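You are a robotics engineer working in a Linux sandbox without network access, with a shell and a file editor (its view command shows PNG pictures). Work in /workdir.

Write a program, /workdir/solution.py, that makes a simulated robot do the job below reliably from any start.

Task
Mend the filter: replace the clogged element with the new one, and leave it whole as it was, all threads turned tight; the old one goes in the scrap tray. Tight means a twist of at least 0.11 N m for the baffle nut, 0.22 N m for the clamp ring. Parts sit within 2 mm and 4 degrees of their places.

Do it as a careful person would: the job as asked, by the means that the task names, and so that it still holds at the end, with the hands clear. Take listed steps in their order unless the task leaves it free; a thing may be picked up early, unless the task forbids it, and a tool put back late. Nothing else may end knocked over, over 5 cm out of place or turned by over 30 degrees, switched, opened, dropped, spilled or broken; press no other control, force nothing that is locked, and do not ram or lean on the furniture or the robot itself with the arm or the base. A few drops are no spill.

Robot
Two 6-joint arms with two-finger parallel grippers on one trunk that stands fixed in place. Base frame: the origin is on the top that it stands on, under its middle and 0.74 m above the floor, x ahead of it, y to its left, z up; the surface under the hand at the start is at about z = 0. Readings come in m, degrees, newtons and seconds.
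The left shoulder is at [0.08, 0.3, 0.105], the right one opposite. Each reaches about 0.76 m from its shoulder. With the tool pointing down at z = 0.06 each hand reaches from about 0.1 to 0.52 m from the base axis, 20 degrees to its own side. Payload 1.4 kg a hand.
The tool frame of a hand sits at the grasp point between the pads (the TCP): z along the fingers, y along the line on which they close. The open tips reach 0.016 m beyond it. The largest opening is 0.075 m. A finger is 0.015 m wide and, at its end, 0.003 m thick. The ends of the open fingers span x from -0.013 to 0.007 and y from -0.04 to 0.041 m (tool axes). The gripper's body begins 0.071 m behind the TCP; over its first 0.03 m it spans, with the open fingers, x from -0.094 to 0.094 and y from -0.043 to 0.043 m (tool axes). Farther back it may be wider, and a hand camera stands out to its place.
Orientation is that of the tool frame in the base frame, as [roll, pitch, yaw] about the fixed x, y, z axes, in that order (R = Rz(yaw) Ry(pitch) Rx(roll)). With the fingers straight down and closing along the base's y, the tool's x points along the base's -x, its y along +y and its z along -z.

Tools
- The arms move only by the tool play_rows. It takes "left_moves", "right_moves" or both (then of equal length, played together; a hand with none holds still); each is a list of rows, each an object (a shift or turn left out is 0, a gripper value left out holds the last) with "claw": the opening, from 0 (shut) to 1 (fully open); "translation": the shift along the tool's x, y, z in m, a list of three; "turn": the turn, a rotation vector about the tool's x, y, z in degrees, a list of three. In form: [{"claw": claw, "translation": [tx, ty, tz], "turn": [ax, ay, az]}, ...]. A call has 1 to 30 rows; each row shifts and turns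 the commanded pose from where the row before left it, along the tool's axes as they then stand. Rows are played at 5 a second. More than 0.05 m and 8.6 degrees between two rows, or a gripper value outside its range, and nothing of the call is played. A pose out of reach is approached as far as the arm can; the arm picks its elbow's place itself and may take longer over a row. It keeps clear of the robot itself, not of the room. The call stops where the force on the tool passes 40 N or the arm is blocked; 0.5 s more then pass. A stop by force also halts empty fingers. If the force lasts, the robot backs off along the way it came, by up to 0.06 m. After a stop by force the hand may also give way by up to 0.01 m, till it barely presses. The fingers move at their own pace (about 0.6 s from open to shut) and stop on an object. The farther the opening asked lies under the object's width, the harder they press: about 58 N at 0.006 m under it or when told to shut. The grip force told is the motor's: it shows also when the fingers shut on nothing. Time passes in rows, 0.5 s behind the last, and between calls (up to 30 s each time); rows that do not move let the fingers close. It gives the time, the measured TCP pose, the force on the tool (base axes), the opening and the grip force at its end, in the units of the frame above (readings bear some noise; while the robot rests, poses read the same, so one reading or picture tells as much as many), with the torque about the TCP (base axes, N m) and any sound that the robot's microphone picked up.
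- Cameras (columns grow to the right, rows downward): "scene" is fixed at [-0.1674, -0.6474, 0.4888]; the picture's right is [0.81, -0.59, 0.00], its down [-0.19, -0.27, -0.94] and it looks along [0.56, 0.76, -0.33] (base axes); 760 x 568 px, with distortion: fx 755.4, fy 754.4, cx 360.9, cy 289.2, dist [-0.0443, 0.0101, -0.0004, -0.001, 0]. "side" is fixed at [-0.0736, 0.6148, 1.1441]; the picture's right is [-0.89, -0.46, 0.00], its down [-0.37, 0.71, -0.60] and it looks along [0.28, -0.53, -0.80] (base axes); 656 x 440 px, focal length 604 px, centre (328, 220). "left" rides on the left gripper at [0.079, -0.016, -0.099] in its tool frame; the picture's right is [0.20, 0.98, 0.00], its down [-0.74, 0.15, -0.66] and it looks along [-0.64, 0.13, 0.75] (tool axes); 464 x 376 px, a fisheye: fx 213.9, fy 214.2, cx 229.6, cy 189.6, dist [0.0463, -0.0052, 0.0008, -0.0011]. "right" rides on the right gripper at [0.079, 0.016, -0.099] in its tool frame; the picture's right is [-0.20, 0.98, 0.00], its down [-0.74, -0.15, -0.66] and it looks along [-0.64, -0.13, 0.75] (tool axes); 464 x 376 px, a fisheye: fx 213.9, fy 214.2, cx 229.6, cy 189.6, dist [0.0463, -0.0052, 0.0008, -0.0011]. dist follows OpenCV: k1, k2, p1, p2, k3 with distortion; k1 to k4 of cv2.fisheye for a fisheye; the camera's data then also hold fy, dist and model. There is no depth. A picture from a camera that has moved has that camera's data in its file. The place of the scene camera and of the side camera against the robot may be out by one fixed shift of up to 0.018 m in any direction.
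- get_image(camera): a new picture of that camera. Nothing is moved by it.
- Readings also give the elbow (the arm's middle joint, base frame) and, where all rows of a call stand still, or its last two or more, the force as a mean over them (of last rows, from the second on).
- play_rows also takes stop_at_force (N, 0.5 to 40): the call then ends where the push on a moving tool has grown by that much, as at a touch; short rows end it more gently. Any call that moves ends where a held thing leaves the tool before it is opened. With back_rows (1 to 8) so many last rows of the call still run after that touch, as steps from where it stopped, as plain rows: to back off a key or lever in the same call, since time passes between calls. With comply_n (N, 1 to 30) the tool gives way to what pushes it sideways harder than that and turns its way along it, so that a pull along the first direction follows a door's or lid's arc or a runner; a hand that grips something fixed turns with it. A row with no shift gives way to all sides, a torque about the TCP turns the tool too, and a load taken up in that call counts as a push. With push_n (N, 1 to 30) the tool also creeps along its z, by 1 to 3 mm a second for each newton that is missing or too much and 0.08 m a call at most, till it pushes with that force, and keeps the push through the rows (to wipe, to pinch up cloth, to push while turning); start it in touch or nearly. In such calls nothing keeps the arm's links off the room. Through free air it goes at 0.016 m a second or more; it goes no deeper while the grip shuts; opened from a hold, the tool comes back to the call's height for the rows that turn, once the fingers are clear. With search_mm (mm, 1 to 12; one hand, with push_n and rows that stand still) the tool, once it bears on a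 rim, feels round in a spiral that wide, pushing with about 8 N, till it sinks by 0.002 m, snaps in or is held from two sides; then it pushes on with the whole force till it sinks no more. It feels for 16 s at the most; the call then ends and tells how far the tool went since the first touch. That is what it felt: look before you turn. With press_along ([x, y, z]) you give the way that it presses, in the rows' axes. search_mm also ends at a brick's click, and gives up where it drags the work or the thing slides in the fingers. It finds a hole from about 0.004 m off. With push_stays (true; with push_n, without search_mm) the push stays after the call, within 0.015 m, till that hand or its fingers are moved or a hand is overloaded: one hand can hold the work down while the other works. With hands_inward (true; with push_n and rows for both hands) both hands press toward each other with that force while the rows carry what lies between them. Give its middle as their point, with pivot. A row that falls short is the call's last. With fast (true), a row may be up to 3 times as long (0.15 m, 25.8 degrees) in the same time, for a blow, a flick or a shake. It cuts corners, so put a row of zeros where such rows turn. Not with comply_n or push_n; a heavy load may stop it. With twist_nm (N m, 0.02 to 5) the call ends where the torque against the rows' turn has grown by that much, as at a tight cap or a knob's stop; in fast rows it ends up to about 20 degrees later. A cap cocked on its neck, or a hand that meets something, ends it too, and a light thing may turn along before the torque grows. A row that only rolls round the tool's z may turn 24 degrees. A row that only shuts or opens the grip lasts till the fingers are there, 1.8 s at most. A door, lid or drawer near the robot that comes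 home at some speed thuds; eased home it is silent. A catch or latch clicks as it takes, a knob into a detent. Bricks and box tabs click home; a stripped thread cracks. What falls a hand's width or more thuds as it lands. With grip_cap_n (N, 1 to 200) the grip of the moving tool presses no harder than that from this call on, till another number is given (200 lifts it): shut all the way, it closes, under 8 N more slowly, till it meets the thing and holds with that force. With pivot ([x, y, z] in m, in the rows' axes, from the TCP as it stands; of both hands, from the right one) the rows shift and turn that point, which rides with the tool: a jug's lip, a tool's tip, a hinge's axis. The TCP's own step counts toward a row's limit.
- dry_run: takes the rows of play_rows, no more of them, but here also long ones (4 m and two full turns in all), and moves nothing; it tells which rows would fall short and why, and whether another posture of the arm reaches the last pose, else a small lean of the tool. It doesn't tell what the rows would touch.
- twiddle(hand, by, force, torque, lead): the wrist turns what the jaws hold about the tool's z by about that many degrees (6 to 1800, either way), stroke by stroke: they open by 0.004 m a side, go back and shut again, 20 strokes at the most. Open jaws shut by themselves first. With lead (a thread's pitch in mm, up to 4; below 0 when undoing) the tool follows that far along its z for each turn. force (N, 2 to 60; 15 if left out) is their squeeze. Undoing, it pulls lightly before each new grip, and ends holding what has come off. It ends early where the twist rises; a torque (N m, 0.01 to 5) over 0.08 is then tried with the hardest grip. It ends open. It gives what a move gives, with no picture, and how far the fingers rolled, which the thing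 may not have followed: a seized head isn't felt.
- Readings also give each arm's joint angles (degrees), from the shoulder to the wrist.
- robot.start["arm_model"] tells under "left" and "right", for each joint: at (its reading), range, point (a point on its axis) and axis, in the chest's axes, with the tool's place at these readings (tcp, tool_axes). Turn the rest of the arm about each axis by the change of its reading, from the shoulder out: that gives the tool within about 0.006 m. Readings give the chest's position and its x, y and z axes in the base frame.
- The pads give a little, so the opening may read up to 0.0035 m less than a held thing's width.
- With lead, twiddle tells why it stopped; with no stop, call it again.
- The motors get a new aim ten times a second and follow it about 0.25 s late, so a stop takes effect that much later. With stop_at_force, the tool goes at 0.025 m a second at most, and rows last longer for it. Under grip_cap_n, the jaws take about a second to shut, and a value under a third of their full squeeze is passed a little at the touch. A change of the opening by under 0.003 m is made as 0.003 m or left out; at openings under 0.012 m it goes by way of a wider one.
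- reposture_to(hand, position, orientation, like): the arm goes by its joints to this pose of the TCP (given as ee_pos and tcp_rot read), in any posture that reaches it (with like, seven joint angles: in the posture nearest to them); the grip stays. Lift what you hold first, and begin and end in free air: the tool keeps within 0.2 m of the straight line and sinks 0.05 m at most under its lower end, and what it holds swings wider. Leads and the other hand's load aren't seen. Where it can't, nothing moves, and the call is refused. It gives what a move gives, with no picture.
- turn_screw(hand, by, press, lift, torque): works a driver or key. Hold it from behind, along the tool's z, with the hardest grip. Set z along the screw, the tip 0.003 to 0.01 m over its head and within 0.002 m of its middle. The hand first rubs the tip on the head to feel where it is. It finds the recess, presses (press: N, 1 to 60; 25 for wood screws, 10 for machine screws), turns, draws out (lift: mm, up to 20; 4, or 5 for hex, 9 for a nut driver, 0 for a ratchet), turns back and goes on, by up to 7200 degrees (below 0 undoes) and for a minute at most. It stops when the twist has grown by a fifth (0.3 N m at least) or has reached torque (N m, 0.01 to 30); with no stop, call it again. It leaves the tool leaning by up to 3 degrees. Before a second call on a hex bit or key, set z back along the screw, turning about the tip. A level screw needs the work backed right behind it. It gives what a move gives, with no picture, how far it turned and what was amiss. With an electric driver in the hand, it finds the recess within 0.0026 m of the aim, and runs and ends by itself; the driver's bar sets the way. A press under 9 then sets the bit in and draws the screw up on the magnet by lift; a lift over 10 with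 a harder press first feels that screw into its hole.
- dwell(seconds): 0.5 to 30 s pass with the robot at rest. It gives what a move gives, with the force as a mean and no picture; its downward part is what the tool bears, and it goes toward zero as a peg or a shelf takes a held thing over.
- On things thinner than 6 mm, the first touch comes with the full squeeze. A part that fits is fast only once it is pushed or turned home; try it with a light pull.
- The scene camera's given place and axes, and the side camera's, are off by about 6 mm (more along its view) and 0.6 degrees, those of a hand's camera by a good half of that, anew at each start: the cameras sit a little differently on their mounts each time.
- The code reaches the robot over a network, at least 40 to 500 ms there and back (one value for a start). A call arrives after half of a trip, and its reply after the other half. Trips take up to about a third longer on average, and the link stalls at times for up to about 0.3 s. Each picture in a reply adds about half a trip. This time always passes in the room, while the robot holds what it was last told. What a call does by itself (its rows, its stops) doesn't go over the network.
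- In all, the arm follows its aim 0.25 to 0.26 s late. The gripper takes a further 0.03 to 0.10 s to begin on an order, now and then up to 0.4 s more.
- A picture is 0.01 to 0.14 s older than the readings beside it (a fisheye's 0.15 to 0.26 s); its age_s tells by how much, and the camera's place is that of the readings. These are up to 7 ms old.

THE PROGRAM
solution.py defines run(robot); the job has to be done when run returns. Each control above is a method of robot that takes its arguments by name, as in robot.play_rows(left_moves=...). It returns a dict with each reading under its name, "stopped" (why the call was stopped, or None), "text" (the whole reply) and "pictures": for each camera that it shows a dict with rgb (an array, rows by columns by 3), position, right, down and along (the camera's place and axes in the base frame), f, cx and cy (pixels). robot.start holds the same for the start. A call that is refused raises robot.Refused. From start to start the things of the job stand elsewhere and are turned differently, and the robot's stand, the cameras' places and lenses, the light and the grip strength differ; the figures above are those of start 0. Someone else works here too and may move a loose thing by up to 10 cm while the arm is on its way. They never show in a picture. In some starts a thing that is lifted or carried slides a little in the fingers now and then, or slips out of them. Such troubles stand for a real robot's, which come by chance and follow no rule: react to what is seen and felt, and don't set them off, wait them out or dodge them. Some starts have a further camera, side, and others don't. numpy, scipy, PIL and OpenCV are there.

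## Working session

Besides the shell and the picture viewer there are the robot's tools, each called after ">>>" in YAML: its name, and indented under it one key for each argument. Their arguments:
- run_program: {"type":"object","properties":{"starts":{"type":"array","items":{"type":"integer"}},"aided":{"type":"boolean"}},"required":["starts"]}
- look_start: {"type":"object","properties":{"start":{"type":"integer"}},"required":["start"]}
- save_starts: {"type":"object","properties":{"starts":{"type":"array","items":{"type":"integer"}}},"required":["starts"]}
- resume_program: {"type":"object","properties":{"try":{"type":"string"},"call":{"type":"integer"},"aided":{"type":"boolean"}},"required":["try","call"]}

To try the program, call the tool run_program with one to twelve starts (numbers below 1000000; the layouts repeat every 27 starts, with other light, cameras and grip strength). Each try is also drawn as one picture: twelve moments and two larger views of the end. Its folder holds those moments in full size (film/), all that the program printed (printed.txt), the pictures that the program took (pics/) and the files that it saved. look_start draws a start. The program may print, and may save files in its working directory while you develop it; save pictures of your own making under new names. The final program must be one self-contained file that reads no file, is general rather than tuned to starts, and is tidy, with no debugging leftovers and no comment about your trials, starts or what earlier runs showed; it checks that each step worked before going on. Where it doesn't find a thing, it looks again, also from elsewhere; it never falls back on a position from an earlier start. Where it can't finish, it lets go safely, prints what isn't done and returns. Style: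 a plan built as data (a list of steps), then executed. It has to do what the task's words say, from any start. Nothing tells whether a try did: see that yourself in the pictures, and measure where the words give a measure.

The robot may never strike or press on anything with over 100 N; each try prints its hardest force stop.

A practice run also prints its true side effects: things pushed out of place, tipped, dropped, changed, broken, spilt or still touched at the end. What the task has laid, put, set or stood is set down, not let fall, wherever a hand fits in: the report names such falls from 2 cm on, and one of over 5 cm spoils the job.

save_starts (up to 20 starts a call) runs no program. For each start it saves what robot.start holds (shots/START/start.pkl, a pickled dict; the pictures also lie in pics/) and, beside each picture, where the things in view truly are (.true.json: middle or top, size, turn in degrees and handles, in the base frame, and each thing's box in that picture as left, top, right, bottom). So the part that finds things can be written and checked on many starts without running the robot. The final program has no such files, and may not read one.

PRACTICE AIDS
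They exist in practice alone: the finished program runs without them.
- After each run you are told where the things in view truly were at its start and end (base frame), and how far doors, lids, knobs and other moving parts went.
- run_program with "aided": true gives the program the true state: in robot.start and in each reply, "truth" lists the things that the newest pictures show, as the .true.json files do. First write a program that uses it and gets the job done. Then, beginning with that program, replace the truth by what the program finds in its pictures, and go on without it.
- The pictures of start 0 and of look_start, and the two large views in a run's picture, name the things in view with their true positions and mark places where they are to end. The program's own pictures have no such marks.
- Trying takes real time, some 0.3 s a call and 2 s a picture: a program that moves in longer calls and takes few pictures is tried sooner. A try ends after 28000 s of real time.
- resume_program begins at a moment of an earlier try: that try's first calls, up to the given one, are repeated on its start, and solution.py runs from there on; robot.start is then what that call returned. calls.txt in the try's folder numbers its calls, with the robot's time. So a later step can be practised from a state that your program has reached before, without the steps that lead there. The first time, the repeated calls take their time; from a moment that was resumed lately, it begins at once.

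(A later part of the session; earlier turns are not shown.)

```bash
cd /workdir && cat dev/main.py dev/dbg.py dev/ld.py dev/off.py dev/ed.py dev/dryplan.py
```

```text
import time, traceback
TRUTH = {}
NAMES = {RING: 'clamp ring', BOWL: 'filter bowl', NUT: 'baffle nut', OLD: 'clogged element', NEW: 'new element'}
def _image(self, **kw):
    self.n += 1
    r = self._r.get_image(**kw); TRUTH.clear(); TRUTH.update({t['name']: t for t in r.get('truth', [])}); return r
Counted.get_image = _image
def true_of(job, part):
    t = TRUTH.get(NAMES[part])
    if t is None or getattr(job, 'F', None) is None: return None
    return job.bench.site.place(np.array(t['centre']) - job.F), t['tilt'], t['yaw']
def brief(x):
    if isinstance(x, (Part,)): return x.name
    if isinstance(x, Thread): return x.part.name
    if isinstance(x, Arm): return x.side
    if isinstance(x, Frame): return str((x.p * 1e3).round(1)) + (' tilt %.0f@%.0f' % (tilt_of(x), bearing(x.R[:, 2])) if tilt_of(x) > 3 else '')
    if isinstance(x, Goal): return 'goal' + str((x.point * 1e3).round(0)) + (' tilt %d' % x.tilt if x.tilt else '')
    if isinstance(x, (float, np.floating)): return '%.4g' % x
    if isinstance(x, tuple): return '(' + ' '.join(brief(y) for y in x) + ')'
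    if isinstance(x, (View, Hold, list)): return '.'
    return str(x)
def traced(name, after=None, args=True):
    f = getattr(Job, name)
    def g(job, *a, **k):
        r = f(job, *a, **k)
        extra = after(job, r, *a) if after else ''
        if extra is not None: print(f'  [{job.robot.n}]', name, *map(brief, a if args else ()), '->', brief(r), extra)
        return r
    setattr(Job, name, g)
_look = Job.look
def _keeping(job, arm):
    n = len(arm.fixes); v = _look(job, arm)
    keep(arm, v, f'{arm.robot.n}:' + sys._getframe(1).f_code.co_name + '<' + sys._getframe(2).f_code.co_name)
    SHOTS[-1].update(truth={NAMES[p]: true_of(job, p) for p in NAMES} if job.bench.site else {}, fixed=len(arm.fixes) > n,
                     hold=arm.hold and (arm.hold.part.name, arm.hold.middle.copy(), arm.hold.lean + arm.hold.tilt))
    return v
Job.look = _keeping
SHARE = [0]
_fl = fit_looks
def fit_looks(*a):
    r = _fl(*a); SHARE[0] = r[1]; return r
def _err(job, frame, part):
    t = true_of(job, part)
    return ('' if t is None else f'err {(frame.p - t[0]) * 1e3}' if frame else f'true {t[0] * 1e3}') + (f' true tilt {t[1]}' if t and t[1] > 2 else '') + f' share {SHARE[0]:.2f}' + ('' if SHOTS[-1]['fixed'] else ' nofix')
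def _held(job, r, arm, *a):
    h = arm.hold; t = true_of(job, h.part)
    return f'hold {(h.middle * 1e3).round(1)} lean {h.lean:.1f} share {SHARE[0]:.2f}' + ('' if t is None else f' true {(arm.pose().local(t[0]) * 1e3).round(1)} tilt {t[1]}')
traced('trace', lambda job, r, view, part, *a: part.name + ' ' + _err(job, r, part), False)
traced('measure', lambda job, r, arm, part, z: _err(job, job.bench.places.get(part), part))
traced('examine', lambda job, r, parts, near: f'{near[:2] * 1e3} ' + ' | '.join(f'{p.name} {brief(job.bench.places.get(p))} {_err(job, job.bench.places.get(p), p)}' for p in parts), False)
traced('refit', _held)
traced('approach', lambda job, r, *a: f'lean {hold_of(a[0], r[1], a[1]).lean:.0f} q {r[0].q.round(0)}')
traced('carry'); traced('note_tray', lambda job, r, *a: brief(job.bench.tray) if r > .2 and job.active.hold else None)
_off = Job.comes_off
def _pull(job):
    n = len(open('log.txt').readlines()); r = _off(job); L = open('log.txt').readlines()
    z = [float(l.split('p=[')[1].split(']')[0].split(',')[2]) for l in L[n - 1:n + 1]]
    print(f'  [{job.robot.n}] pull {r} rise {(z[1] - z[0]) * 1e3:.1f} f', L[n].split('f=')[1].split(']')[0]); return r
Job.comes_off = _pull
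traced('feel', lambda job, r, arm, z, roll: f'at {(job.bench.site.local(arm.pose().place(arm.hold.middle)) * 1e3).round(1)}')
TQ = []
traced('stroke', lambda job, r, th, a, b, *k: TQ.append(job.main.reply[job.main.side + '_torque'][2]) if abs(a - b) < 9 else None)
traced('tighten', lambda job, r, *a: (str(TQ), TQ.clear())[0])
NUMBER = [0]
_go = Job.go
def _dropping_go(job, arm, goal, opening):
    # development only: let the held part fall part of the way along a carry
    key = arm.hold and (NUMBER[0], arm.hold.part.name)
    if key and key[0] in DROPS and goal is not None:
        share = DROPS.pop(key[0]); path = job.bench.route(arm, goal, opening)
        arm.follow(path[:max(1, int(share * len(path)))])
        print('  TEST DROP at', (arm.pose().place(arm.hold.middle) - job.bench.site.p) * 1e3)
        hold, arm.hold = arm.hold, None
        if SPIN: arm.line(arm.pose().turned(arm.pose().R[:, 1] * SPIN))
        arm.claw(OPEN); arm.read(job.robot.dwell(seconds=1.0))
        raise Dropped('test drop of the ' + hold.part.name)
    return _go(job, arm, goal, opening)
Job.go = _dropping_go
_recover = Job.recover
def _noting_recover(job):
    ckpt(job.robot, 'trouble%d' % job.robot.n, (job, NUMBER[0])); return _recover(job)
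Job.recover = _noting_recover
def run(robot):
    first, said = 0, []
    if RESUME:
        robot, (job, first) = restore(robot, '/workdir/runs/' + RESUME)
        if 'trouble' in RESUME: _recover(job)
    else:
        robot = Counted(robot); job = Job(robot)
        T = {t['name']: t for t in robot.start.get('truth', [])}
        job.F = np.array(T['clamp ring']['centre']) * [1, 1, 0] if 'clamp ring' in T else None
    global print
    def print(*a, **k):
        if str(a[0]).startswith(('Trying', 'DONE', 'NOT')): said.append(' '.join(map(str, a))[:110])
        sys.stdout.write(' '.join(map(str, a)) + '\n')
    try:
        for number in range(first, min(LAST, len(PLAN))):
            step = PLAN[number]; NUMBER[0] = number
            ckpt(robot, str(number), (job, number))
            print(f'STEP {number} [{robot.n}] t={max(a.reply["time_s"] for a in job.arms)} cpu={time.process_time():.0f}', step[0])
            if not perform(job, *step):
                print('NOT DONE', step[0]); break
        else: print('DONE', robot.n)
    except Exception: traceback.print_exc(file=sys.stdout); said.append('EXCEPTION')
    sys.stdout.write(' ' * 2700 + '>> ' + ' / '.join(said[:3] + said[3:][-1:]) + '\n')
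    save(site=job.bench.site and (job.bench.site.p, job.bench.site.R))
RESUME, LAST, DROPS, SPIN = None, 99, {}, 0
import pickle
np.set_printoptions(linewidth=200, precision=2, suppress=True)
SHOTS = []
def truth(robot, cam):
    r = robot.get_image(camera=cam)
    return {t['name']: t for t in r.get('truth', [])}
def show(a, tag, goal=None):
    P = a.pose(); r = a.reply
    e = '' if goal is None else f' err={(P.p-goal.p)*1e3} rot={turn_of(P.R@goal.R.T)}'
    lag = '' if a.command is None else f' lag={a.command-a.motors}'
    print(f"{tag} t={r['time_s']} p={P.p*1e3}{e}{lag} f={r[a.side+'_contact_force']} tq={r[a.side+'_torque']} o={a.opening} g={r[a.side+'_finger_force']} {r['stopped'] or ''}", *[f'{k}:{v}' for k, v in r.items() if 'sound' in k or 'hear' in k])
def keep(a, view, tag):
    SHOTS.append(dict(tag=tag, side=a.side, view=view, tool=a.pose(), q=a.q, opening=a.opening))
def save(**k):
    out = []
    for s in SHOTS:
        v = s['view']
        out.append(dict(s, tool=(s['tool'].p, s['tool'].R), view=dict(rgb=v.rgb.clip(0, 255).astype(np.uint8), position=v.t, right=v.R[:, 0], down=v.R[:, 1], along=v.R[:, 2], f=v.focal[0], fy=v.focal[1], cx=v.centre[0], cy=v.centre[1], dist=v.k)))
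    pickle.dump((out, k), open('shots.pkl', 'wb'))
class Counted:
    def __init__(self, robot, n=0): self._r, self.n, self.start = robot, n, robot.start
    def __getattr__(self, k):
        if k == 'Refused': return self._r.Refused
        f = getattr(self._r, k)
        def g(**kw):
            self.n += 1
            r = f(**kw)
            if k == 'play_rows':
                s = 'left' if 'left_moves' in kw else 'right'
                extra = {x: y for x, y in r.items() if 'sound' in x or 'hear' in x or 'micro' in x}
                open('log.txt', 'a').write(f"{self.n} t={r['time_s']} {s[0]} {sys._getframe(2).f_code.co_name}<{sys._getframe(3).f_code.co_name} n={len(kw[s + '_moves'])} p={r[s + '_ee_pos']} o={r[s + '_opening']} g={r[s + '_finger_force']} f={r[s + '_contact_force']} tq={r[s + '_torque']} {r['stopped'] or ''} {extra or ''}\n")
                if extra or r['stopped']: print(f'  [{self.n}] !!', r['stopped'], extra, 'o', r[s + '_opening'])
            return r
        return g
import io, sys, types
class _P(pickle.Pickler):
    def persistent_id(self, o):
        if isinstance(o, Counted): return 'robot'
        if isinstance(o, type) and globals().get(o.__name__) is o and o.__module__ == Frame.__module__: return 'cls:' + o.__name__
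        if isinstance(o, (Part, Thread)): return 'cls:' + [k for k, v in globals().items() if v is o][0]
        if isinstance(o, dict) and 'pictures' in o and 'text' in o: return ('reply', {k: v for k, v in o.items() if k != 'pictures'})
def ckpt(robot, name, state):
    b = io.BytesIO(); _P(b).dump((robot.n, state)); open(f'ck_{name}.pkl', 'wb').write(b.getvalue())

def restore(robot, path):
    robot = Counted(robot)
    class U(pickle.Unpickler):
        def persistent_load(self, i):
            if isinstance(i, tuple): return i[1]
            return robot if i == 'robot' else globals()[i[4:]]
    robot.n, state = U(open(path, 'rb')).load()
    return robot, state
exec(open('/workdir/dev/off.py').read())
import sys; sys.path.insert(0,'/workdir/dev')
from mont import mont
class Shot: pass
def load(r):
    S,k=pickle.load(open(f'/workdir/runs/{r}/shots.pkl','rb'))
    out=[]
    for s in S:
        o=Shot(); o.__dict__.update(s); o.run=r
        o.view=View(s['view']); o.view.rgb=s['view']['rgb'].astype(np.float32); o.tool=Frame(*s['tool']); o.site=k['site'] and Frame(*k['site'])
        o.blockers=o.view.hand=[o.tool.place(x) for x in fingers(FINGER_BULK,o.opening)+[PALM]]
        out.append(o)
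    return out
def loadall(p): return [s for d in sorted(glob.glob(f'/workdir/runs/{p}_start*/shots.pkl')) for s in load(d.split('/')[-2])]
def zoom(v,c,half=50,s=6,dots=(),text='',gamma=.8):
    c=v.pixels(c); x0,y0=int(np.clip(c[0]-half,0,464-2*half)),int(np.clip(c[1]-half,0,376-2*half))
    im=cv2.resize(np.clip(255*(v.rgb/255)**gamma,0,255).astype(np.uint8)[y0:y0+2*half,x0:x0+2*half],None,fx=s,fy=s,interpolation=cv2.INTER_CUBIC)
    for px,col in dots:
        for p in (np.asarray(px).reshape(-1,2)-[x0,y0]+.5)*s-.5: cv2.circle(im,(int(round(p[0])),int(round(p[1]))),1,col,-1)
    cv2.putText(im,text,(3,14),0,.45,(0,255,0),1)
    return im
import pickle,glob,numpy as np
G={'__name__':'sol'}
exec(''.join(open(f).read() for f in sorted(glob.glob('/workdir/src/*.py'))),globals())
np.set_printoptions(linewidth=200, precision=2, suppress=True)
class R:
    def __init__(s,n): s.start=pickle.load(open(f'/workdir/shots/{n}/start.pkl','rb'))
import sys
def sub(path, *pairs):
    s = open('/workdir/' + path).read()
    for a, b in zip(pairs[::2], pairs[1::2]):
        if s.count(a) != 1: print('!! %d matches in %s: %s' % (s.count(a), path, a[:70])); continue
        s = s.replace(a, b)
    open('/workdir/' + path, 'w').write(s)
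def cut(path, start, end, new):
    s = open('/workdir/' + path).read()
    a = s.index(start); b = s.index(end, a) if end else len(s)
    open('/workdir/' + path, 'w').write(s[:a] + new + s[b:])
# kinematic stand-in for the robot: checks that the planner finds its ways on every layout
exec(open('/workdir/dev/off.py').read())
import json,sys,time
def truth(n):
    T={}
    for f in glob.glob(f'/workdir/shots/{n}/pics/*.true.json'):
        d=json.load(open(f))
        for t in (d if isinstance(d,list) else d.get('things',d)): T[t['name']]=t
    return T
def follow(s,path,free=True):
    s.motors=path[-1].copy(); s.flank=np.zeros(6); LOG.append(len(path))
def claw(s,o,force=40): s.opening=o if o else s.want
Arm.follow=follow; Arm.may_follow=lambda s,p:True; Arm.claw=claw; Arm.note_fingers=lambda s,v:None
Job.look=lambda s,a:None; Job.confirm=lambda s,a,p:True; Job.refit=lambda s,a:None; Job.note_tray=lambda s,*a:1; Job.measure=lambda s,a,p,z:(s.bench.places.__setitem__(p,Frame(s.bench.axis(z))),z)[1]
def grip(s,arm,part,force): arm.opening=part.width
Job.grip=grip
_co=Job.comes_off
def co(s,*a): return sys._getframe(1).f_code.co_name=='undo'
Job.comes_off=co
_ap=Job.approach
def ap(s,part,frame,ways):
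    arm,tool=_ap(s,part,frame,ways); q=arm.reach(tool)
    print(f' {part.name[:4]}:{arm.side[0]} l{hold_of(part,tool,frame).lean:.0f} r{-q[5]:.0f} g{s.bench.gaps(arm,[q],part.opening,skip=[part,RING])[0][0]*1e3:.0f}',end='')
    return arm,tool
Job.approach=ap
for n in map(int,sys.argv[1:]):
    LOG=[]; t0=time.time(); T=truth(n); job=Job(R(n)); b=job.bench
    b.site=Frame(np.array(T['clamp ring']['centre'])*[1,1,0]); b.tray=Frame(np.array(T['scrap tray']['centre'])*[1,1,0],about_z(T['scrap tray']['yaw']))
    for p in (RING,BOWL,NUT,OLD): b.places[p]=Frame(b.axis(p.home))
    b.places[NEW]=Frame(T['new element']['centre']); job.main=min(job.arms,key=lambda a:norm(b.site.p-a.shoulder)-.02*a.inward)
    for a in job.arms: a.reply={a.side+'_torque':[0,0,1]}
    job.draw_back(); print(n,end='')
    for words,action,*things in PLAN[2:]:
        try: action(job,*things)
        except Trouble as t: print('\n   FAIL',words,t,end=''); break
        if action is Job.set_aside: print(' @',(b.places[things[0]].p[:2]*1e3).round().astype(int),end='')
    print(' rows',sum(LOG),'cpu %.0f'%(time.time()-t0))
```

```bash
cd /workdir && grep -v '^ *$' runs/026_start15/printed.txt | cut -c1-210 | sed -n 1,110p
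```

```text
STEP 0 [0] t=0.0 cpu=1 draw the hands back
STEP 1 [4] t=9.0 cpu=1 find the filter, the scrap tray and the new element
  [23] trace -> [ 166.5 -114.6   19.1] new element err [-1.36 -1.12  1.13] share 1.00
  [27] trace -> [ 166.4 -115.3   21.2] new element err [-1.43 -1.76  3.25] share 0.92
  [52] trace -> [ 165.9 -115.6   17.9] new element err [-1.91 -2.06 -0.12] share 1.00
  [56] trace -> [ 165.9 -114.3   18.2] new element err [-1.96 -0.78  0.24] share 1.00
  [60] trace -> None new element true [ 167.86 -113.51   18.  ] share 0.33
STEP 2 [60] t=78.2 cpu=4 undo the clamp ring
  [129] pull False rise 1.5 f [-5.0, -4.7, -9.4
  [135] pull True rise 16.7 f [-1.1, 0.0, -1.0
STEP 3 [136] t=236.3 cpu=5 set the bowl and the ring aside
  [139] approach bowl [255.9  11.5  98. ] . -> (right [255.9  11.5 100. ] tilt 166@58) lean 14 q [58. 18. 72. 74. 90. -1.]
  [149] carry right goal[ 356. -140.   47.] -> 0 
  [151] refit right -> . hold [1.5 0.  2.1] lean 13.6 share 0.92 true [0.1 1.4 3.5] tilt 0
  [157] trace -> [ 355.6 -140.5   47. ] bowl err [ 0.69 -1.98  0.03] share 0.98
STEP 4 [157] t=272.9 cpu=7 undo the baffle nut
  [235] pull True rise 13.7 f [-0.7, -1.3, -1.4
STEP 5 [236] t=488.6 cpu=9 set the baffle nut aside
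  [238] carry right goal[121.  30.   8.] -> 0 
  [240] refit right -> . hold [-1.2 -0.3 10.3] lean -2.5 share 1.00 true [-0.7 -1.7 10.3] tilt 0
  [246] trace -> [122.6  31.8   6. ] baffle nut err [-1.26  2.31 -2.01] share 0.87
STEP 6 [246] t=505.1 cpu=9 put the clogged element in the scrap tray
  [252] approach clogged element [255.9  11.5  72. ] . -> (left [255.9  11.5  82. ] tilt 165@-55) lean 15 q [56. 15. 89. 61. 89.  3.]
  [261] carry left goal[246. 208.  22.] -> 0 
  [263] refit left -> . hold [1.1 0.3 9.2] lean 14.6 share 1.00 true [-0.9 -2.7 11.4] tilt 1
  [263] note_tray . 0.25 -> 0.6251 [246.7 207.8   0. ]
  [269] trace -> [243.3 209.8  23.3] clogged element err [-1.53  4.34  1.31] share 1.00
STEP 7 [269] t=548.1 cpu=12 put the new element on the stem
  [274] approach new element [ 166.4 -115.3   21.2] . -> (right [ 166.4 -115.3   31.2] tilt 165@40) lean 15 q [ 61. -18. 132.  49.  95.  18.]
  [276] trace -> [ 165.1 -115.3   20.3] new element err [-2.74 -1.74  2.29] share 0.99
  [279] trace -> [ 164.1 -115.9   20.9] new element err [-3.72 -2.36  2.94] share 0.99
  [284] !! stopped in row 8 (right hand): the held thing left the tool; the commanded pose is now the measured one {} o 0.0004
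Trying to put the new element on the stem: the new element slipped out of the fingers.
  [300] examine -> True [ 162.55 -116.65] new element [ 167.9 -113.3   18.6] err [-1.   -0.76  0.57] share 0.32
  [303] approach new element [ 167.9 -113.3   18.6] . -> (right [ 167.9 -113.3   28.6] tilt 165@40) lean 15 q [ 60. -18. 132.  48.  95.  18.]
  [305] trace -> [ 166.6 -113.7   19.6] new element err [-2.27 -1.21  1.63] share 1.00
  [308] trace -> [ 166.1 -114.2   19.9] new element err [-2.76 -1.73  1.94] share 0.98
  [313] !! stopped in row 5 (right hand): the held thing left the tool; the commanded pose is now the measured one {} o 0.0103
Trying to put the new element on the stem: the new element slipped out of the fingers.
  [329] examine -> True [ 166.48 -115.45] new element [ 169.5 -113.7   18.3] err [-0.41 -1.2   0.32] share 0.30
  [332] approach new element [ 169.5 -113.7   18.3] . -> (right [ 169.5 -113.7   28.3] tilt 165@40) lean 15 q [ 60. -18. 132.  48.  95.  18.]
  [334] trace -> [ 167.9 -114.6   19.9] new element err [-1.96 -2.08  1.89] share 1.00
  [337] trace -> [ 167.3 -115.3   20.3] new element err [-2.59 -2.81  2.31] share 0.97
  [343] carry right goal[256.  11.  72.] -> 0 
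  [345] refit right -> . hold [ 4.5 -0.  12.3] lean 13.7 share 1.00 true [ 3.  -0.6 13.7] tilt 1
  [350] feel right 0.113 0 -> None at [  0.6  -0.4 110. ]
Trying to put the new element on the stem: the new element doesn't go down into its place.
  [359] carry right goal[ 312. -260.   18.] -> 0 
  [361] refit right -> . hold [ 5.2 -0.  15.3] lean 12.3 share 1.00 true [ 3.2  1.4 17. ] tilt 2
  [367] trace -> [ 311.7 -260.4   19.4] new element err [-0.14 -2.89  1.43] share 0.99 nofix
  [371] approach new element [ 311.7 -260.4   19.4] . -> (right [ 311.7 -260.4   29.4] tilt 165@8) lean 15 q [  8.  -8. 125.  45.  90.  -1.]
  [373] trace -> [ 311.1 -260.1   18.8] new element err [-0.8  -2.57  0.77] share 1.00 nofix
  [376] trace -> [ 310.6 -260.2   19.3] new element err [-1.28 -2.74  1.35] share 0.99 nofix
  [380] carry right goal[256.  11.  72.] -> -60 
  [382] refit right -> . hold [3.7 0.2 7. ] lean 13.1 share 0.99 true [1.8 0.  9.8] tilt 0
  [387] feel right 0.113 -60 -> None at [  0.6   0.7 110.8]
  [389] feel right 0.072 -60 -> None at [-0.8 -0.9 74. ]
  [393] measure right new element 0.072 -> 0.07221 err [0.   0.   0.21] share 0.91
STEP 8 [393] t=753.7 cpu=26 start the baffle nut on its thread
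  [396] approach baffle nut [122.6  31.8   6. ] . -> (right [122.6  31.8  17. ] tilt 180@0) lean 0 q [80. 24. 93. 60. 90. -2.]
  [398] trace -> [123.2  30.8   5.7] baffle nut err [-0.62  1.35 -2.32] share 0.78
  [401] trace -> [122.4  30.4   6.9] baffle nut err [-1.44  0.94 -1.12] share 0.57
  [409] carry right goal[256.  11. 104.] -> 90 
  [411] refit right -> . hold [ 1.2 -0.1  9.4] lean 0.2 share 1.00 true [ 1.9 -0.2  9.5] tilt 0
  [418] feel right 0.1035 90 -> None at [ -0.1   0.2 103.4]
  [421] pull False rise 0.2 f [-3.9, -1.1, -8.8
STEP 9 [422] t=807.0 cpu=27 tighten the baffle nut
STEP 10 [503] t=1022.7 cpu=29 see that the baffle nut is down
  [505] measure right baffle nut 0.0975 -> 0.098 err [ 0.  0. -0.] share 0.86
STEP 11 [505] t=1023.8 cpu=29 put the bowl back
  [508] approach bowl [ 355.6 -140.5   47. ] . -> (right [ 355.6 -140.5   49. ] tilt 166@28) lean 14 q [28.  9. 94. 60. 90. -2.]
  [510] trace -> [ 355.5 -140.2   46.6] bowl err [ 0.65 -1.74 -0.45] share 0.98
  [513] trace -> [ 354.9 -140.5   46.7] bowl err [ 0.06 -2.   -0.26] share 0.92
  [517] carry right goal[256.  11.  98.] -> 0 
  [519] refit right -> . hold [ 0.8 -0.2  1.1] lean 15.0 share 0.94 true [0.3 0.3 1.4] tilt 1
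  [524] feel right 0.146 0 -> None at [  0.5  -0.3 141.5]
  [526] feel right 0.098 0 -> None at [-0.3 -0.6 98.1]
  [537] measure right bowl 0.098 -> None err [-1.  0.  0.] share 0.40
Trying to put the bowl back: the bowl doesn't sit in its place.
  [553] examine -> False [257.37  13.69] bowl None true [256.86  10.49  98.  ] share 0.18 | clamp ring None true [255.86  11.49  63.  ] share 0.18
  [568] examine -> False [438.05 681.83] bowl None true [254.86  11.49  98.  ] share 0.18 nofix | clamp ring None true [255.86  11.49  63.  ] share 0.18 nofix
  [576] examine -> False [323.49 679.01] bowl None true [254.86  11.49  98.  ] share 0.18 nofix | clamp ring None true [255.86  11.49  63.  ] share 0.18 nofix
  [592] examine -> False [347.54 193.15] bowl None true [254.86  11.49  98.  ] share 0.18 nofix | clamp ring None true [255.86  11.49  63.  ] share 0.18 nofix
  [636] examine -> False [269.13 205.4 ] bowl None true [254.86  11.49  98.  ] share 0.18 nofix | clamp ring None true [255.86  11.49  63.  ] share 0.18 nofix
  [656] examine -> False [391.01 108.21] bowl None true [254.86  11.49  98.  ] share 0.08 | clamp ring None true [255.86  11.49  63.  ] share 0.08
  [675] examine -> False [ 319.32 -694.8 ] bowl None true [254.86  11.49  98.  ] share 0.16 nofix | clamp ring None true [255.86  11.49  63.  ] share 0.16 nofix
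  [697] examine -> False [368.33 249.22] bowl None true [254.86  11.49  98.  ] share 0.16 nofix | clamp ring None true [255.86  11.49  63.  ] share 0.16 nofix
  [723] examine -> False [  71.5  -173.68] bowl None true [254.86  11.49  98.  ] share 0.16 | clamp ring None true [255.86  11.49  63.  ] share 0.16
  [738] examine -> False [451.29 229.82] bowl None true [254.86  11.49  98.  ] share 0.16 nofix | clamp ring None true [255.86  11.49  63.  ] share 0.16 nofix
  [746] examine -> False [237.63 678.45] bowl None true [254.86  11.49  98.  ] share 0.16 nofix | clamp ring None true [255.86  11.49  63.  ] share 0.16 nofix
  [758] examine -> False [128.85 727.23] bowl None true [254.86  11.49  98.  ] share 0.16 nofix | clamp ring None true [255.86  11.49  63.  ] share 0.16 nofix
  [766] examine -> False [371.4  709.56] bowl None true [254.86  11.49  98.  ] share 0.16 nofix | clamp ring None true [255.86  11.49  63.  ] share 0.16 nofix
  [788] examine -> False [ 286.88 -167.85] bowl None true [254.86  11.49  98.  ] share 0.20 nofix | clamp ring None true [255.86  11.49  63.  ] share 0.20 nofix
  [808] examine -> False [ 335.55 -109.51] bowl None true [254.86  11.49  98.  ] share 0.21 | clamp ring None true [255.86  11.49  63.  ] share 0.21
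  [828] examine -> False [402.82 -83.91] bowl None true [254.86  11.49  98.  ] share 0.20 nofix | clamp ring None true [255.86  11.49  63.  ] share 0.20 nofix
  [856] examine -> False [ 388.89 -217.9 ] bowl None true [254.86  11.49  98.  ] share 0.33 nofix | clamp ring None true [255.86  11.49  63.  ] share 0.33 nofix
Trying to put the bowl back: the bowl and the clamp ring is nowhere to be seen.
  [876] examine -> False [ 98.17 139.53] bowl None true [254.86  11.49  98.  ] share 0.27 | clamp ring None true [255.86  11.49  63.  ] share 0.27
  [892] examine -> False [260.2  685.54] bowl None true [254.86  11.49  98.  ] share 0.27 nofix | clamp ring None true [255.86  11.49  63.  ] share 0.27 nofix
  [912] examine -> False [350.48 201.68] bowl None true [254.86  11.49  98.  ] share 0.21 nofix | clamp ring None true [255.86  11.49  63.  ] share 0.21 nofix
  [940] examine -> False [396.23 699.34] bowl None true [254.86  11.49  98.  ] share 0.21 nofix | clamp ring None true [255.86  11.49  63.  ] share 0.21 nofix
  [948] examine -> False [323.65 704.1 ] bowl None true [254.86  11.49  98.  ] share 0.21 nofix | clamp ring None true [255.86  11.49  63.  ] share 0.21 nofix
  [972] examine -> False [271.38 203.32] bowl None true [254.86  11.49  98.  ] share 0.21 nofix | clamp ring None true [255.86  11.49  63.  ] share 0.21 nofix
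  [992] examine -> False [384.62 103.71] bowl None true [254.86  11.49  98.  ] share 0.26 | clamp ring None true [255.86  11.49  63.  ] share 0.26
  [1016] examine -> False [ 331.73 -733.07] bowl None true [254.86  11.49  98.  ] share 0.16 nofix | clamp ring None true [255.86  11.49  63.  ] share 0.16 nofix
  [1038] examine -> False [371.88 252.03] bowl None true [254.86  11.49  98.  ] share 0.20 nofix | clamp ring None true [255.86  11.49  63.  ] share 0.20 nofix
  [1064] examine -> False [  76.65 -176.19] bowl None true [254.86  11.49  98.  ] share 0.32 | clamp ring None true [255.86  11.49  63.  ] share 0.32
  [1079] examine -> False [447.76 227.22] bowl None true [254.86  11.49  98.  ] share 0.18 nofix | clamp ring None true [255.86  11.49  63.  ] share 0.18 nofix
  [1091] examine -> False [132.35 724.03] bowl None true [254.86  11.49  98.  ] share 0.18 nofix | clamp ring None true [255.86  11.49  63.  ] share 0.18 nofix
  [1107] examine -> False [297.34 253.32] bowl None true [254.86  11.49  98.  ] share 0.23 nofix | clamp ring None true [255.86  11.49  63.  ] share 0.23 nofix
```

```bash
cd /workdir && grep -v '^ *$' runs/026_start21/printed.txt | cut -c1-210 | head -60; echo ------; grep -v '^ *$' runs/026_start17/printed.txt | cut -c1-210 | head -40
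```

```text
STEP 0 [0] t=0.0 cpu=1 draw the hands back
STEP 1 [4] t=9.1 cpu=1 find the filter, the scrap tray and the new element
  [23] trace -> [ 190.9 -196.1   19.7] new element err [-0.71 -2.13  1.73] share 1.00
  [27] trace -> [ 191.4 -195.8   20.2] new element err [-0.13 -1.79  2.24] share 1.00
  [31] trace -> [ 191.5 -196.8   20.6] new element err [-0.11 -2.82  2.57] share 0.80
  [52] trace -> [ 191.1 -197.6   17.3] new element err [-0.43 -3.62 -0.66] share 1.00
  [56] trace -> [ 191.  -197.4   17.6] new element err [-0.56 -3.4  -0.37] share 1.00
  [60] trace -> None new element true [ 191.58 -194.     18.  ] share 0.16
STEP 2 [60] t=79.4 cpu=4 undo the clamp ring
  [145] pull False rise 1.2 f [-5.1, -2.1, -11.6
  [151] pull False rise 1.7 f [-4.4, -3.9, -10.3
  [157] pull True rise 12.1 f [0.1, -0.5, -1.0
STEP 3 [158] t=266.9 cpu=5 set the bowl and the ring aside
  [163] approach bowl [253.3 -29.   98. ] . -> (left [253.3 -29.  100. ] tilt 166@-60) lean 14 q [57. 15. 75. 73. 87.  1.]
  [176] carry left goal[120. -26.  47.] -> 0 
  [178] refit left -> . hold [-1.8  0.3 -1.4] lean 14.2 share 1.00 true [-1.9  2.  -0.5] tilt 1
  [184] trace -> [120.5 -26.5  48.7] bowl err [-1.69  0.64  1.72] share 1.00
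STEP 4 [184] t=315.1 cpu=8 undo the baffle nut
  [311] pull False rise 0.7 f [-0.4, -3.0, -5.9
  [317] pull True rise 9.4 f [-2.1, -1.4, -1.6
STEP 5 [318] t=627.1 cpu=9 set the baffle nut aside
  [321] carry right goal[ 351. -274.    8.] -> 0 
  [323] refit right -> . hold [ 0.3 -0.3 11.5] lean -1.0 share 0.93 true [2.4 4.  8.4] tilt 1
  [329] trace -> [ 355.9 -271.7    4.9] baffle nut err [ 1.98 -3.06 -3.15] share 0.88 nofix
STEP 6 [329] t=647.8 cpu=10 put the clogged element in the scrap tray
  [334] approach clogged element [253.3 -29.   72. ] . -> (left [253.3 -29.   82. ] tilt 165@-60) lean 15 q [57. 13. 90. 58. 87.  1.]
  [344] carry left goal[268. 233.  22.] -> 30 
  [346] refit left -> . hold [1.2 0.4 9.2] lean 14.5 share 1.00 true [ 3.8 -3.8  9.7] tilt 1
  [346] note_tray . 0.25 -> 0.676 [264.3 237.6   0. ]
  [352] trace -> [264.8 234.   23.1] clogged element err [0.96 5.24 1.15] share 1.00 nofix
STEP 7 [352] t=689.8 cpu=12 put the new element on the stem
  [357] approach new element [ 191.5 -196.8   20.6] . -> (right [ 191.5 -196.8   30.6] tilt 165@16) lean 15 q [ 39. -18. 134.  52.  96.  21.]
  [359] trace -> [ 190.4 -196.4   19.5] new element err [-1.15 -2.4   1.46] share 0.99
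  [362] trace -> [ 190.4 -196.1   18.9] new element err [-1.2  -2.1   0.86] share 1.00
  [370] carry right goal[253. -29.  72.] -> 0 
  [372] refit right -> . hold [ 4.3 -0.   8.1] lean 14.3 share 1.00 true [3.7 0.1 8.5] tilt 0
  [377] feel right 0.113 0 -> None at [ -1.6  -0.6 112.7]
  [379] feel right 0.072 0 -> None at [ 0.2 -0.8 72.1]
  [383] measure right new element 0.072 -> 0.07163 err [ 0.    0.   -0.37] share 0.96
STEP 8 [383] t=739.7 cpu=15 start the baffle nut on its thread
Trying to start the baffle nut on its thread: no hand can get at the baffle nut.
Trying to start the baffle nut on its thread: no hand can get at the baffle nut.
Trying to start the baffle nut on its thread: no hand can get at the baffle nut.
Trying to start the baffle nut on its thread: no hand can get at the baffle nut.
Trying to start the baffle nut on its thread: no hand can get at the baffle nut.
Trying to start the baffle nut on its thread: no hand can get at the baffle nut.
NOT DONE start the baffle nut on its thread
                                                                                                                                                                                                                  
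------
STEP 0 [0] t=0.0 cpu=1 draw the hands back
STEP 1 [4] t=9.3 cpu=1 find the filter, the scrap tray and the new element
  [23] trace -> None new element true [  57.61 -102.05   18.  ] share 0.90
  [23] trace -> None new element true [  57.61 -102.05   18.  ] share 0.00
  [23] trace -> None new element true [  57.61 -102.05   18.  ] share 0.00
  [27] trace -> None new element true [  57.61 -102.05   18.  ] share 0.00
  [31] trace -> None new element true [  57.61 -102.05   18.  ] share 0.45
  [56] trace -> [  56.  -103.4   18. ] new element err [-1.61 -1.3   0.03] share 1.00
  [60] trace -> None new element true [  57.61 -102.05   18.  ] share 0.37
STEP 2 [60] t=81.8 cpu=4 undo the clamp ring
  [125] pull False rise 1.8 f [-6.4, -3.8, -9.8
Trying to undo the clamp ring: a pose is out of the right arm's reach.
  [142] !! stopped in row 13 (right hand): the held thing left the tool; the commanded pose is now the measured one {} o 0.0
Trying to undo the clamp ring: the right arm was held up (stopped in row 13 (right hand): the held thing left the tool; the commanded pose is now the measured one).
  [160] !! stopped in row 13 (right hand): the held thing left the tool; the commanded pose is now the measured one {} o 0.0
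Trying to undo the clamp ring: the right arm was held up (stopped in row 13 (right hand): the held thing left the tool; the commanded pose is now the measured one).
  [178] !! stopped in row 11 (right hand): the held thing left the tool; the commanded pose is now the measured one {} o 0.0031
Trying to undo the clamp ring: the right arm was held up (stopped in row 11 (right hand): the held thing left the tool; the commanded pose is now the measured one).
Trying to undo the clamp ring: a pose is out of the right arm's reach.
  [208] !! stopped in row 13 (right hand): the held thing left the tool; the commanded pose is now the measured one {} o 0.0
Trying to undo the clamp ring: the right arm was held up (stopped in row 13 (right hand): the held thing left the tool; the commanded pose is now the measured one).
NOT DONE undo the clamp ring
                                                                                                                                                                                                                  
```

```bash
cd /workdir && awk '$1>=274 && $1<=358' runs/026_start15/log.txt | cut -c1-220; echo; awk '$1>=118 && $1<=162' runs/026_start17/log.txt | cut -c1-220
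```

```text
274 t=561.0 r try_travel<approach n=1 p=[0.1678, -0.1109, 0.0702] o=0.0471 g=0.1 f=[1.2, 0.4, -0.1] tq=[-0.03, 0.03, -0.01]  
277 t=564.9 r line<pick n=10 p=[0.1673, -0.1117, 0.0283] o=0.0471 g=0.1 f=[-0.4, -0.1, 0.4] tq=[-0.04, 0.0, 0.04]  
280 t=567.6 r line<settle n=4 p=[0.1669, -0.1112, 0.0326] o=0.0471 g=0.0 f=[0.7, 0.9, 0.0] tq=[0.05, 0.04, 0.0]  
281 t=569.8 r grip<pick n=1 p=[0.166, -0.1112, 0.0321] o=0.027 g=14.7 f=[1.5, 1.5, 1.4] tq=[0.04, -0.01, -0.02]  
282 t=571.6 r line<lift n=6 p=[0.166, -0.1124, 0.046] o=0.027 g=14.1 f=[1.2, -0.3, -1.4] tq=[-0.02, 0.01, 0.0]  
284 t=574.5 r go<_dropping_go n=26 p=[0.1657, -0.1105, 0.1338] o=0.0004 g=0.1 f=[0.1, -0.9, -0.5] tq=[0.04, 0.01, 0.02] stopped in row 8 (right hand): the held thing left the tool; the commanded pose is now the measured 
286 t=576.9 r recover<_noting_recover n=5 p=[0.1657, -0.1107, 0.1423] o=0.0004 g=0.0 f=[0.3, -1.6, -1.8] tq=[-0.01, 0.0, -0.01]  
287 t=578.3 l recover<_noting_recover n=4 p=[0.2613, 0.3371, 0.1999] o=0.0475 g=0.2 f=[0.0, -0.1, 0.2] tq=[-0.04, 0.0, 0.01]  
288 t=579.5 r try_travel<<genexpr> n=1 p=[0.1658, -0.1104, 0.1426] o=0.0749 g=0.1 f=[-0.2, -1.7, -1.3] tq=[0.04, -0.01, -0.02]  
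290 t=582.0 r go<_dropping_go n=9 p=[0.1671, -0.1113, 0.1273] o=0.0749 g=0.0 f=[-1.2, 0.4, 1.1] tq=[-0.06, -0.02, -0.02]  
294 t=587.5 r go<_dropping_go n=17 p=[0.1639, -0.1115, 0.1275] o=0.0749 g=0.1 f=[-0.8, -1.3, -0.8] tq=[0.01, -0.03, -0.05]  
298 t=595.3 r go<_dropping_go n=29 p=[0.1618, -0.116, 0.1282] o=0.0749 g=0.1 f=[-0.8, -0.5, -1.1] tq=[0.01, 0.03, 0.04]  
302 t=602.7 r go<_dropping_go n=14 p=[0.1708, -0.1095, 0.0693] o=0.0749 g=0.0 f=[0.5, 1.0, 0.2] tq=[-0.02, 0.0, -0.03]  
303 t=604.1 r try_travel<approach n=1 p=[0.1701, -0.1088, 0.0692] o=0.0479 g=0.0 f=[0.5, 0.6, 1.2] tq=[-0.01, 0.0, -0.03]  
306 t=608.0 r line<pick n=10 p=[0.1678, -0.1095, 0.0288] o=0.0479 g=0.0 f=[0.4, 0.5, 1.0] tq=[-0.01, 0.0, -0.01]  
309 t=610.7 r line<settle n=4 p=[0.1696, -0.1096, 0.0314] o=0.0479 g=0.0 f=[-0.4, 0.5, -1.3] tq=[0.01, 0.0, -0.02]  
310 t=612.9 r grip<pick n=1 p=[0.1702, -0.1096, 0.0324] o=0.0272 g=14.3 f=[-0.7, -0.5, -0.4] tq=[-0.01, -0.03, -0.01]  
311 t=614.7 r line<lift n=6 p=[0.1698, -0.1104, 0.0466] o=0.0272 g=13.9 f=[-1.8, -0.4, -1.4] tq=[0.01, -0.03, 0.0]  
313 t=616.9 r go<_dropping_go n=25 p=[0.1702, -0.1097, 0.1017] o=0.0103 g=0.0 f=[-0.1, 0.2, -0.2] tq=[0.05, -0.02, -0.03] stopped in row 5 (right hand): the held thing left the tool; the commanded pose is now the measure
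315 t=619.9 r recover<_noting_recover n=8 p=[0.1706, -0.1102, 0.1485] o=0.0 g=24.4 f=[-0.1, -1.4, -1.4] tq=[0.07, 0.0, 0.02]  
316 t=621.3 l recover<_noting_recover n=4 p=[0.2613, 0.337, 0.1999] o=0.0475 g=0.1 f=[-0.2, 0.0, -0.5] tq=[0.0, -0.01, 0.02]  
317 t=622.5 r try_travel<<genexpr> n=1 p=[0.1703, -0.1095, 0.1487] o=0.075 g=0.0 f=[-1.0, -0.1, -1.6] tq=[0.06, 0.0, -0.02]  
319 t=625.0 r go<_dropping_go n=9 p=[0.1714, -0.1094, 0.1297] o=0.075 g=0.0 f=[-0.7, -0.2, 1.7] tq=[-0.02, 0.01, -0.03]  
323 t=630.4 r go<_dropping_go n=17 p=[0.1681, -0.1091, 0.1304] o=0.075 g=0.1 f=[-0.1, -1.4, -1.2] tq=[-0.01, -0.05, -0.02]  
327 t=638.3 r go<_dropping_go n=29 p=[0.1695, -0.1106, 0.128] o=0.075 g=0.0 f=[-0.4, 0.5, 1.2] tq=[0.01, 0.01, 0.01]  
331 t=646.2 r go<_dropping_go n=14 p=[0.1713, -0.1094, 0.0684] o=0.075 g=0.0 f=[1.4, -0.1, 1.2] tq=[-0.03, -0.04, -0.05]  
332 t=647.6 r try_travel<approach n=1 p=[0.1709, -0.1091, 0.0682] o=0.0477 g=0.0 f=[0.5, -0.5, 0.4] tq=[0.0, -0.03, 0.03]  
335 t=651.5 r line<pick n=10 p=[0.1707, -0.1105, 0.0294] o=0.0477 g=0.0 f=[-0.5, -1.1, 0.7] tq=[-0.01, 0.0, 0.03]  
338 t=654.2 r line<settle n=4 p=[0.1697, -0.1115, 0.0298] o=0.0477 g=0.1 f=[1.2, 0.5, 1.1] tq=[0.05, 0.0, 0.0]  
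339 t=655.6 r line<settle n=4 p=[0.1713, -0.1102, 0.032] o=0.0477 g=0.0 f=[0.1, -0.3, -0.5] tq=[-0.03, 0.04, -0.02]  
340 t=657.8 r grip<pick n=1 p=[0.172, -0.1092, 0.0329] o=0.027 g=13.1 f=[0.1, -0.1, 1.2] tq=[0.0, 0.0, 0.06]  
341 t=659.6 r line<lift n=6 p=[0.1713, -0.1093, 0.0473] o=0.0268 g=13.5 f=[0.3, 0.8, -1.5] tq=[0.0, 0.02, 0.01]  
343 t=665.5 r go<_dropping_go n=25 p=[0.2621, 0.016, 0.14] o=0.0268 g=13.4 f=[0.9, 1.8, 1.2] tq=[-0.02, -0.01, 0.0]  
346 t=668.2 r line<settle n=4 p=[0.2609, 0.0144, 0.1441] o=0.0268 g=14.2 f=[-1.3, -1.1, -2.3] tq=[0.02, -0.03, 0.0]  
347 t=669.6 r line<settle n=4 p=[0.2597, 0.0156, 0.1438] o=0.0268 g=13.5 f=[-1.4, -1.0, -1.7] tq=[0.01, -0.02, 0.01]  
348 t=671.0 r line<settle n=4 p=[0.2599, 0.0154, 0.1425] o=0.0268 g=13.7 f=[0.9, -0.1, 0.1] tq=[-0.02, 0.0, 0.0]  
349 t=672.4 r line<settle n=4 p=[0.2597, 0.0154, 0.1423] o=0.0268 g=13.9 f=[-0.2, -0.4, 0.9] tq=[-0.01, 0.02, 0.01]  
350 t=674.3 r line<feel n=7 p=[0.2602, 0.0159, 0.1253] o=0.0268 g=13.7 f=[0.3, -0.2, 0.4] tq=[-0.04, 0.03, 0.0]  
351 t=676.3 r line<feel n=7 p=[0.26, 0.0155, 0.0983] o=0.0268 g=13.6 f=[1.5, 1.5, 0.1] tq=[-0.01, 0.03, -0.03]  
352 t=678.4 r line<feel n=6 p=[0.2583, 0.0152, 0.0911] o=0.0268 g=13.9 f=[-0.5, 0.0, 8.1] tq=[0.03, 0.01, 0.02]  
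353 t=682.0 r feel<g n=15 p=[0.2581, 0.016, 0.0914] o=0.0268 g=13.6 f=[1.0, 1.3, 4.1] tq=[-0.02, -0.05, 0.01]  
354 t=685.6 r feel<g n=15 p=[0.2584, 0.0157, 0.0915] o=0.0268 g=13.5 f=[0.6, 1.9, 3.4] tq=[0.04, 0.04, 0.01]  
355 t=689.2 r feel<g n=15 p=[0.2588, 0.0156, 0.0915] o=0.0268 g=13.3 f=[0.3, 0.6, 4.3] tq=[0.01, 0.03, -0.02]  
356 t=692.8 r feel<g n=15 p=[0.2586, 0.0157, 0.0915] o=0.0268 g=13.6 f=[0.4, -0.4, 4.7] tq=[0.01, 0.02, 0.03]  
357 t=695.8 r line<feel n=12 p=[0.2598, 0.0154, 0.1419] o=0.0268 g=13.3 f=[-2.3, -1.4, -2.2] tq=[0.02, 0.04, -0.05]  

118 t=213.2 r grip<undo n=1 p=[0.2511, 0.0098, 0.0829] o=0.0581 g=22.5 f=[2.1, 0.1, -0.4] tq=[0.06, 0.04, 0.03]  
119 t=216.5 r orbit<stroke n=13 p=[0.2557, 0.0097, 0.0741] o=0.0578 g=23.2 f=[-1.6, -2.5, 0.8] tq=[0.05, 0.15, -0.04]  
120 t=217.6 r swing_back<undo n=1 p=[0.2575, 0.011, 0.0757] o=0.0748 g=0.1 f=[-1.4, -1.7, -0.8] tq=[0.03, 0.02, -0.03]  
121 t=221.4 r orbit<swing_back n=16 p=[0.2513, 0.01, 0.0832] o=0.0748 g=0.2 f=[1.7, 0.5, 0.0] tq=[0.0, 0.04, 0.04]  
122 t=223.1 r grip<undo n=1 p=[0.2508, 0.01, 0.0831] o=0.0585 g=23.0 f=[1.8, 1.6, 0.0] tq=[0.02, 0.07, 0.06]  
123 t=226.3 r orbit<stroke n=13 p=[0.2552, 0.0094, 0.0747] o=0.0581 g=22.3 f=[-1.6, -2.8, 0.1] tq=[0.11, 0.12, -0.07]  
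124 t=227.8 r line<comes_off n=4 p=[0.2562, 0.009, 0.0765] o=0.0581 g=22.4 f=[-6.4, -3.8, -9.8] tq=[0.37, 0.17, -0.07]  
125 t=228.8 r line<comes_off n=2 p=[0.2575, 0.0088, 0.0761] o=0.0581 g=22.3 f=[1.9, 2.9, 1.4] tq=[-0.28, -0.12, 0.07]  
126 t=229.9 r swing_back<undo n=1 p=[0.2602, 0.0086, 0.0744] o=0.0751 g=0.2 f=[2.6, 1.2, 1.0] tq=[-0.01, 0.0, 0.01]  
127 t=233.6 r orbit<swing_back n=15 p=[0.251, 0.0095, 0.0834] o=0.0751 g=0.1 f=[2.3, 0.5, 1.1] tq=[-0.02, 0.02, 0.03]  
128 t=235.4 r grip<undo n=1 p=[0.2509, 0.0096, 0.0833] o=0.0578 g=23.1 f=[0.8, -0.3, 0.5] tq=[0.03, -0.02, 0.03]  
129 t=238.7 r orbit<stroke n=13 p=[0.2571, 0.0109, 0.0791] o=0.0578 g=23.0 f=[-2.4, -2.1, -1.3] tq=[0.01, -0.02, -0.06]  
130 t=239.7 r recover<_noting_recover n=1 p=[0.2578, 0.0113, 0.0803] o=0.0748 g=0.0 f=[-2.2, -2.7, -1.0] tq=[0.01, -0.02, -0.01]  
131 t=242.4 r recover<_noting_recover n=10 p=[0.2655, 0.0123, 0.1557] o=0.0748 g=0.1 f=[-2.4, -1.4, -1.9] tq=[-0.07, 0.0, -0.02]  
132 t=243.8 l recover<_noting_recover n=4 p=[0.2559, 0.3357, 0.195] o=0.0751 g=0.0 f=[-0.3, 0.2, 0.6] tq=[0.02, -0.02, 0.02]  
134 t=248.2 r go<_dropping_go n=17 p=[0.2584, 0.0079, 0.0919] o=0.0748 g=0.1 f=[0.5, -0.2, -0.1] tq=[-0.05, -0.01, 0.02]  
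137 t=252.0 r orbit<enter n=9 p=[0.2513, 0.0088, 0.0849] o=0.0748 g=0.1 f=[1.3, 0.8, -0.4] tq=[-0.01, 0.03, 0.04]  
140 t=254.8 r line<settle n=4 p=[0.2501, 0.0096, 0.0836] o=0.0748 g=0.2 f=[1.8, 1.5, 0.1] tq=[-0.01, 0.05, 0.09]  
141 t=256.5 r grip<undo n=1 p=[0.2511, 0.0097, 0.0836] o=0.0581 g=34.4 f=[1.5, -0.1, 1.4] tq=[0.01, 0.12, 0.07]  
142 t=260.9 r orbit<stroke n=13 p=[0.291, 0.0149, 0.0744] o=0.0 g=45.7 f=[0.4, -0.1, 1.3] tq=[0.0, -0.01, 0.01] stopped in row 13 (right hand): the held thing left the tool; the commanded pose is now the measured one 
143 t=261.9 r recover<_noting_recover n=1 p=[0.2914, 0.0147, 0.0744] o=0.0201 g=0.1 f=[-0.7, -0.2, 0.3] tq=[-0.01, 0.0, 0.0]  
145 t=265.4 r recover<_noting_recover n=10 p=[0.2923, 0.0143, 0.1476] o=0.0201 g=0.2 f=[1.7, 1.3, 1.6] tq=[-0.05, 0.02, -0.01]  
146 t=266.9 l recover<_noting_recover n=4 p=[0.2558, 0.3357, 0.195] o=0.0751 g=0.2 f=[0.0, 0.7, -0.1] tq=[0.02, 0.0, 0.0]  
147 t=268.4 r try_travel<travel n=1 p=[0.292, 0.0143, 0.1477] o=0.0751 g=0.1 f=[1.2, 1.8, 0.9] tq=[-0.05, -0.01, -0.07]  
149 t=273.1 r go<_dropping_go n=19 p=[0.2547, 0.0074, 0.0902] o=0.0751 g=0.1 f=[0.3, -0.4, 0.6] tq=[-0.05, 0.0, 0.05]  
152 t=276.9 r orbit<enter n=9 p=[0.2473, 0.0093, 0.0841] o=0.0751 g=0.1 f=[2.5, 1.2, 0.8] tq=[0.04, 0.07, 0.05]  
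155 t=279.8 r line<settle n=4 p=[0.251, 0.0074, 0.0838] o=0.0751 g=0.0 f=[-1.6, -0.6, -0.8] tq=[-0.04, 0.0, 0.01]  
156 t=281.3 r line<settle n=4 p=[0.2482, 0.01, 0.0843] o=0.0751 g=0.0 f=[-0.8, -0.3, -0.4] tq=[-0.05, 0.01, 0.0]  
157 t=282.7 r line<settle n=4 p=[0.2512, 0.0079, 0.0846] o=0.0751 g=0.1 f=[-1.7, -0.8, -0.3] tq=[-0.01, 0.03, -0.03]  
158 t=284.2 r line<settle n=4 p=[0.2494, 0.0092, 0.0846] o=0.0751 g=0.0 f=[-1.5, -0.7, 0.3] tq=[0.0, 0.02, -0.03]  
159 t=285.6 r grip<undo n=1 p=[0.2507, 0.0098, 0.0843] o=0.0581 g=34.2 f=[0.2, -2.1, 1.6] tq=[0.06, 0.02, -0.08]  
160 t=290.3 r orbit<stroke n=13 p=[0.2906, 0.0141, 0.0736] o=0.0 g=44.8 f=[2.1, 0.0, 0.3] tq=[-0.02, -0.02, -0.01] stopped in row 13 (right hand): the held thing left the tool; the commanded pose is now the measured one 
161 t=291.4 r recover<_noting_recover n=1 p=[0.2913, 0.0139, 0.0736] o=0.0201 g=0.0 f=[-0.9, -0.5, -0.5] tq=[0.01, -0.03, 0.0]  
```

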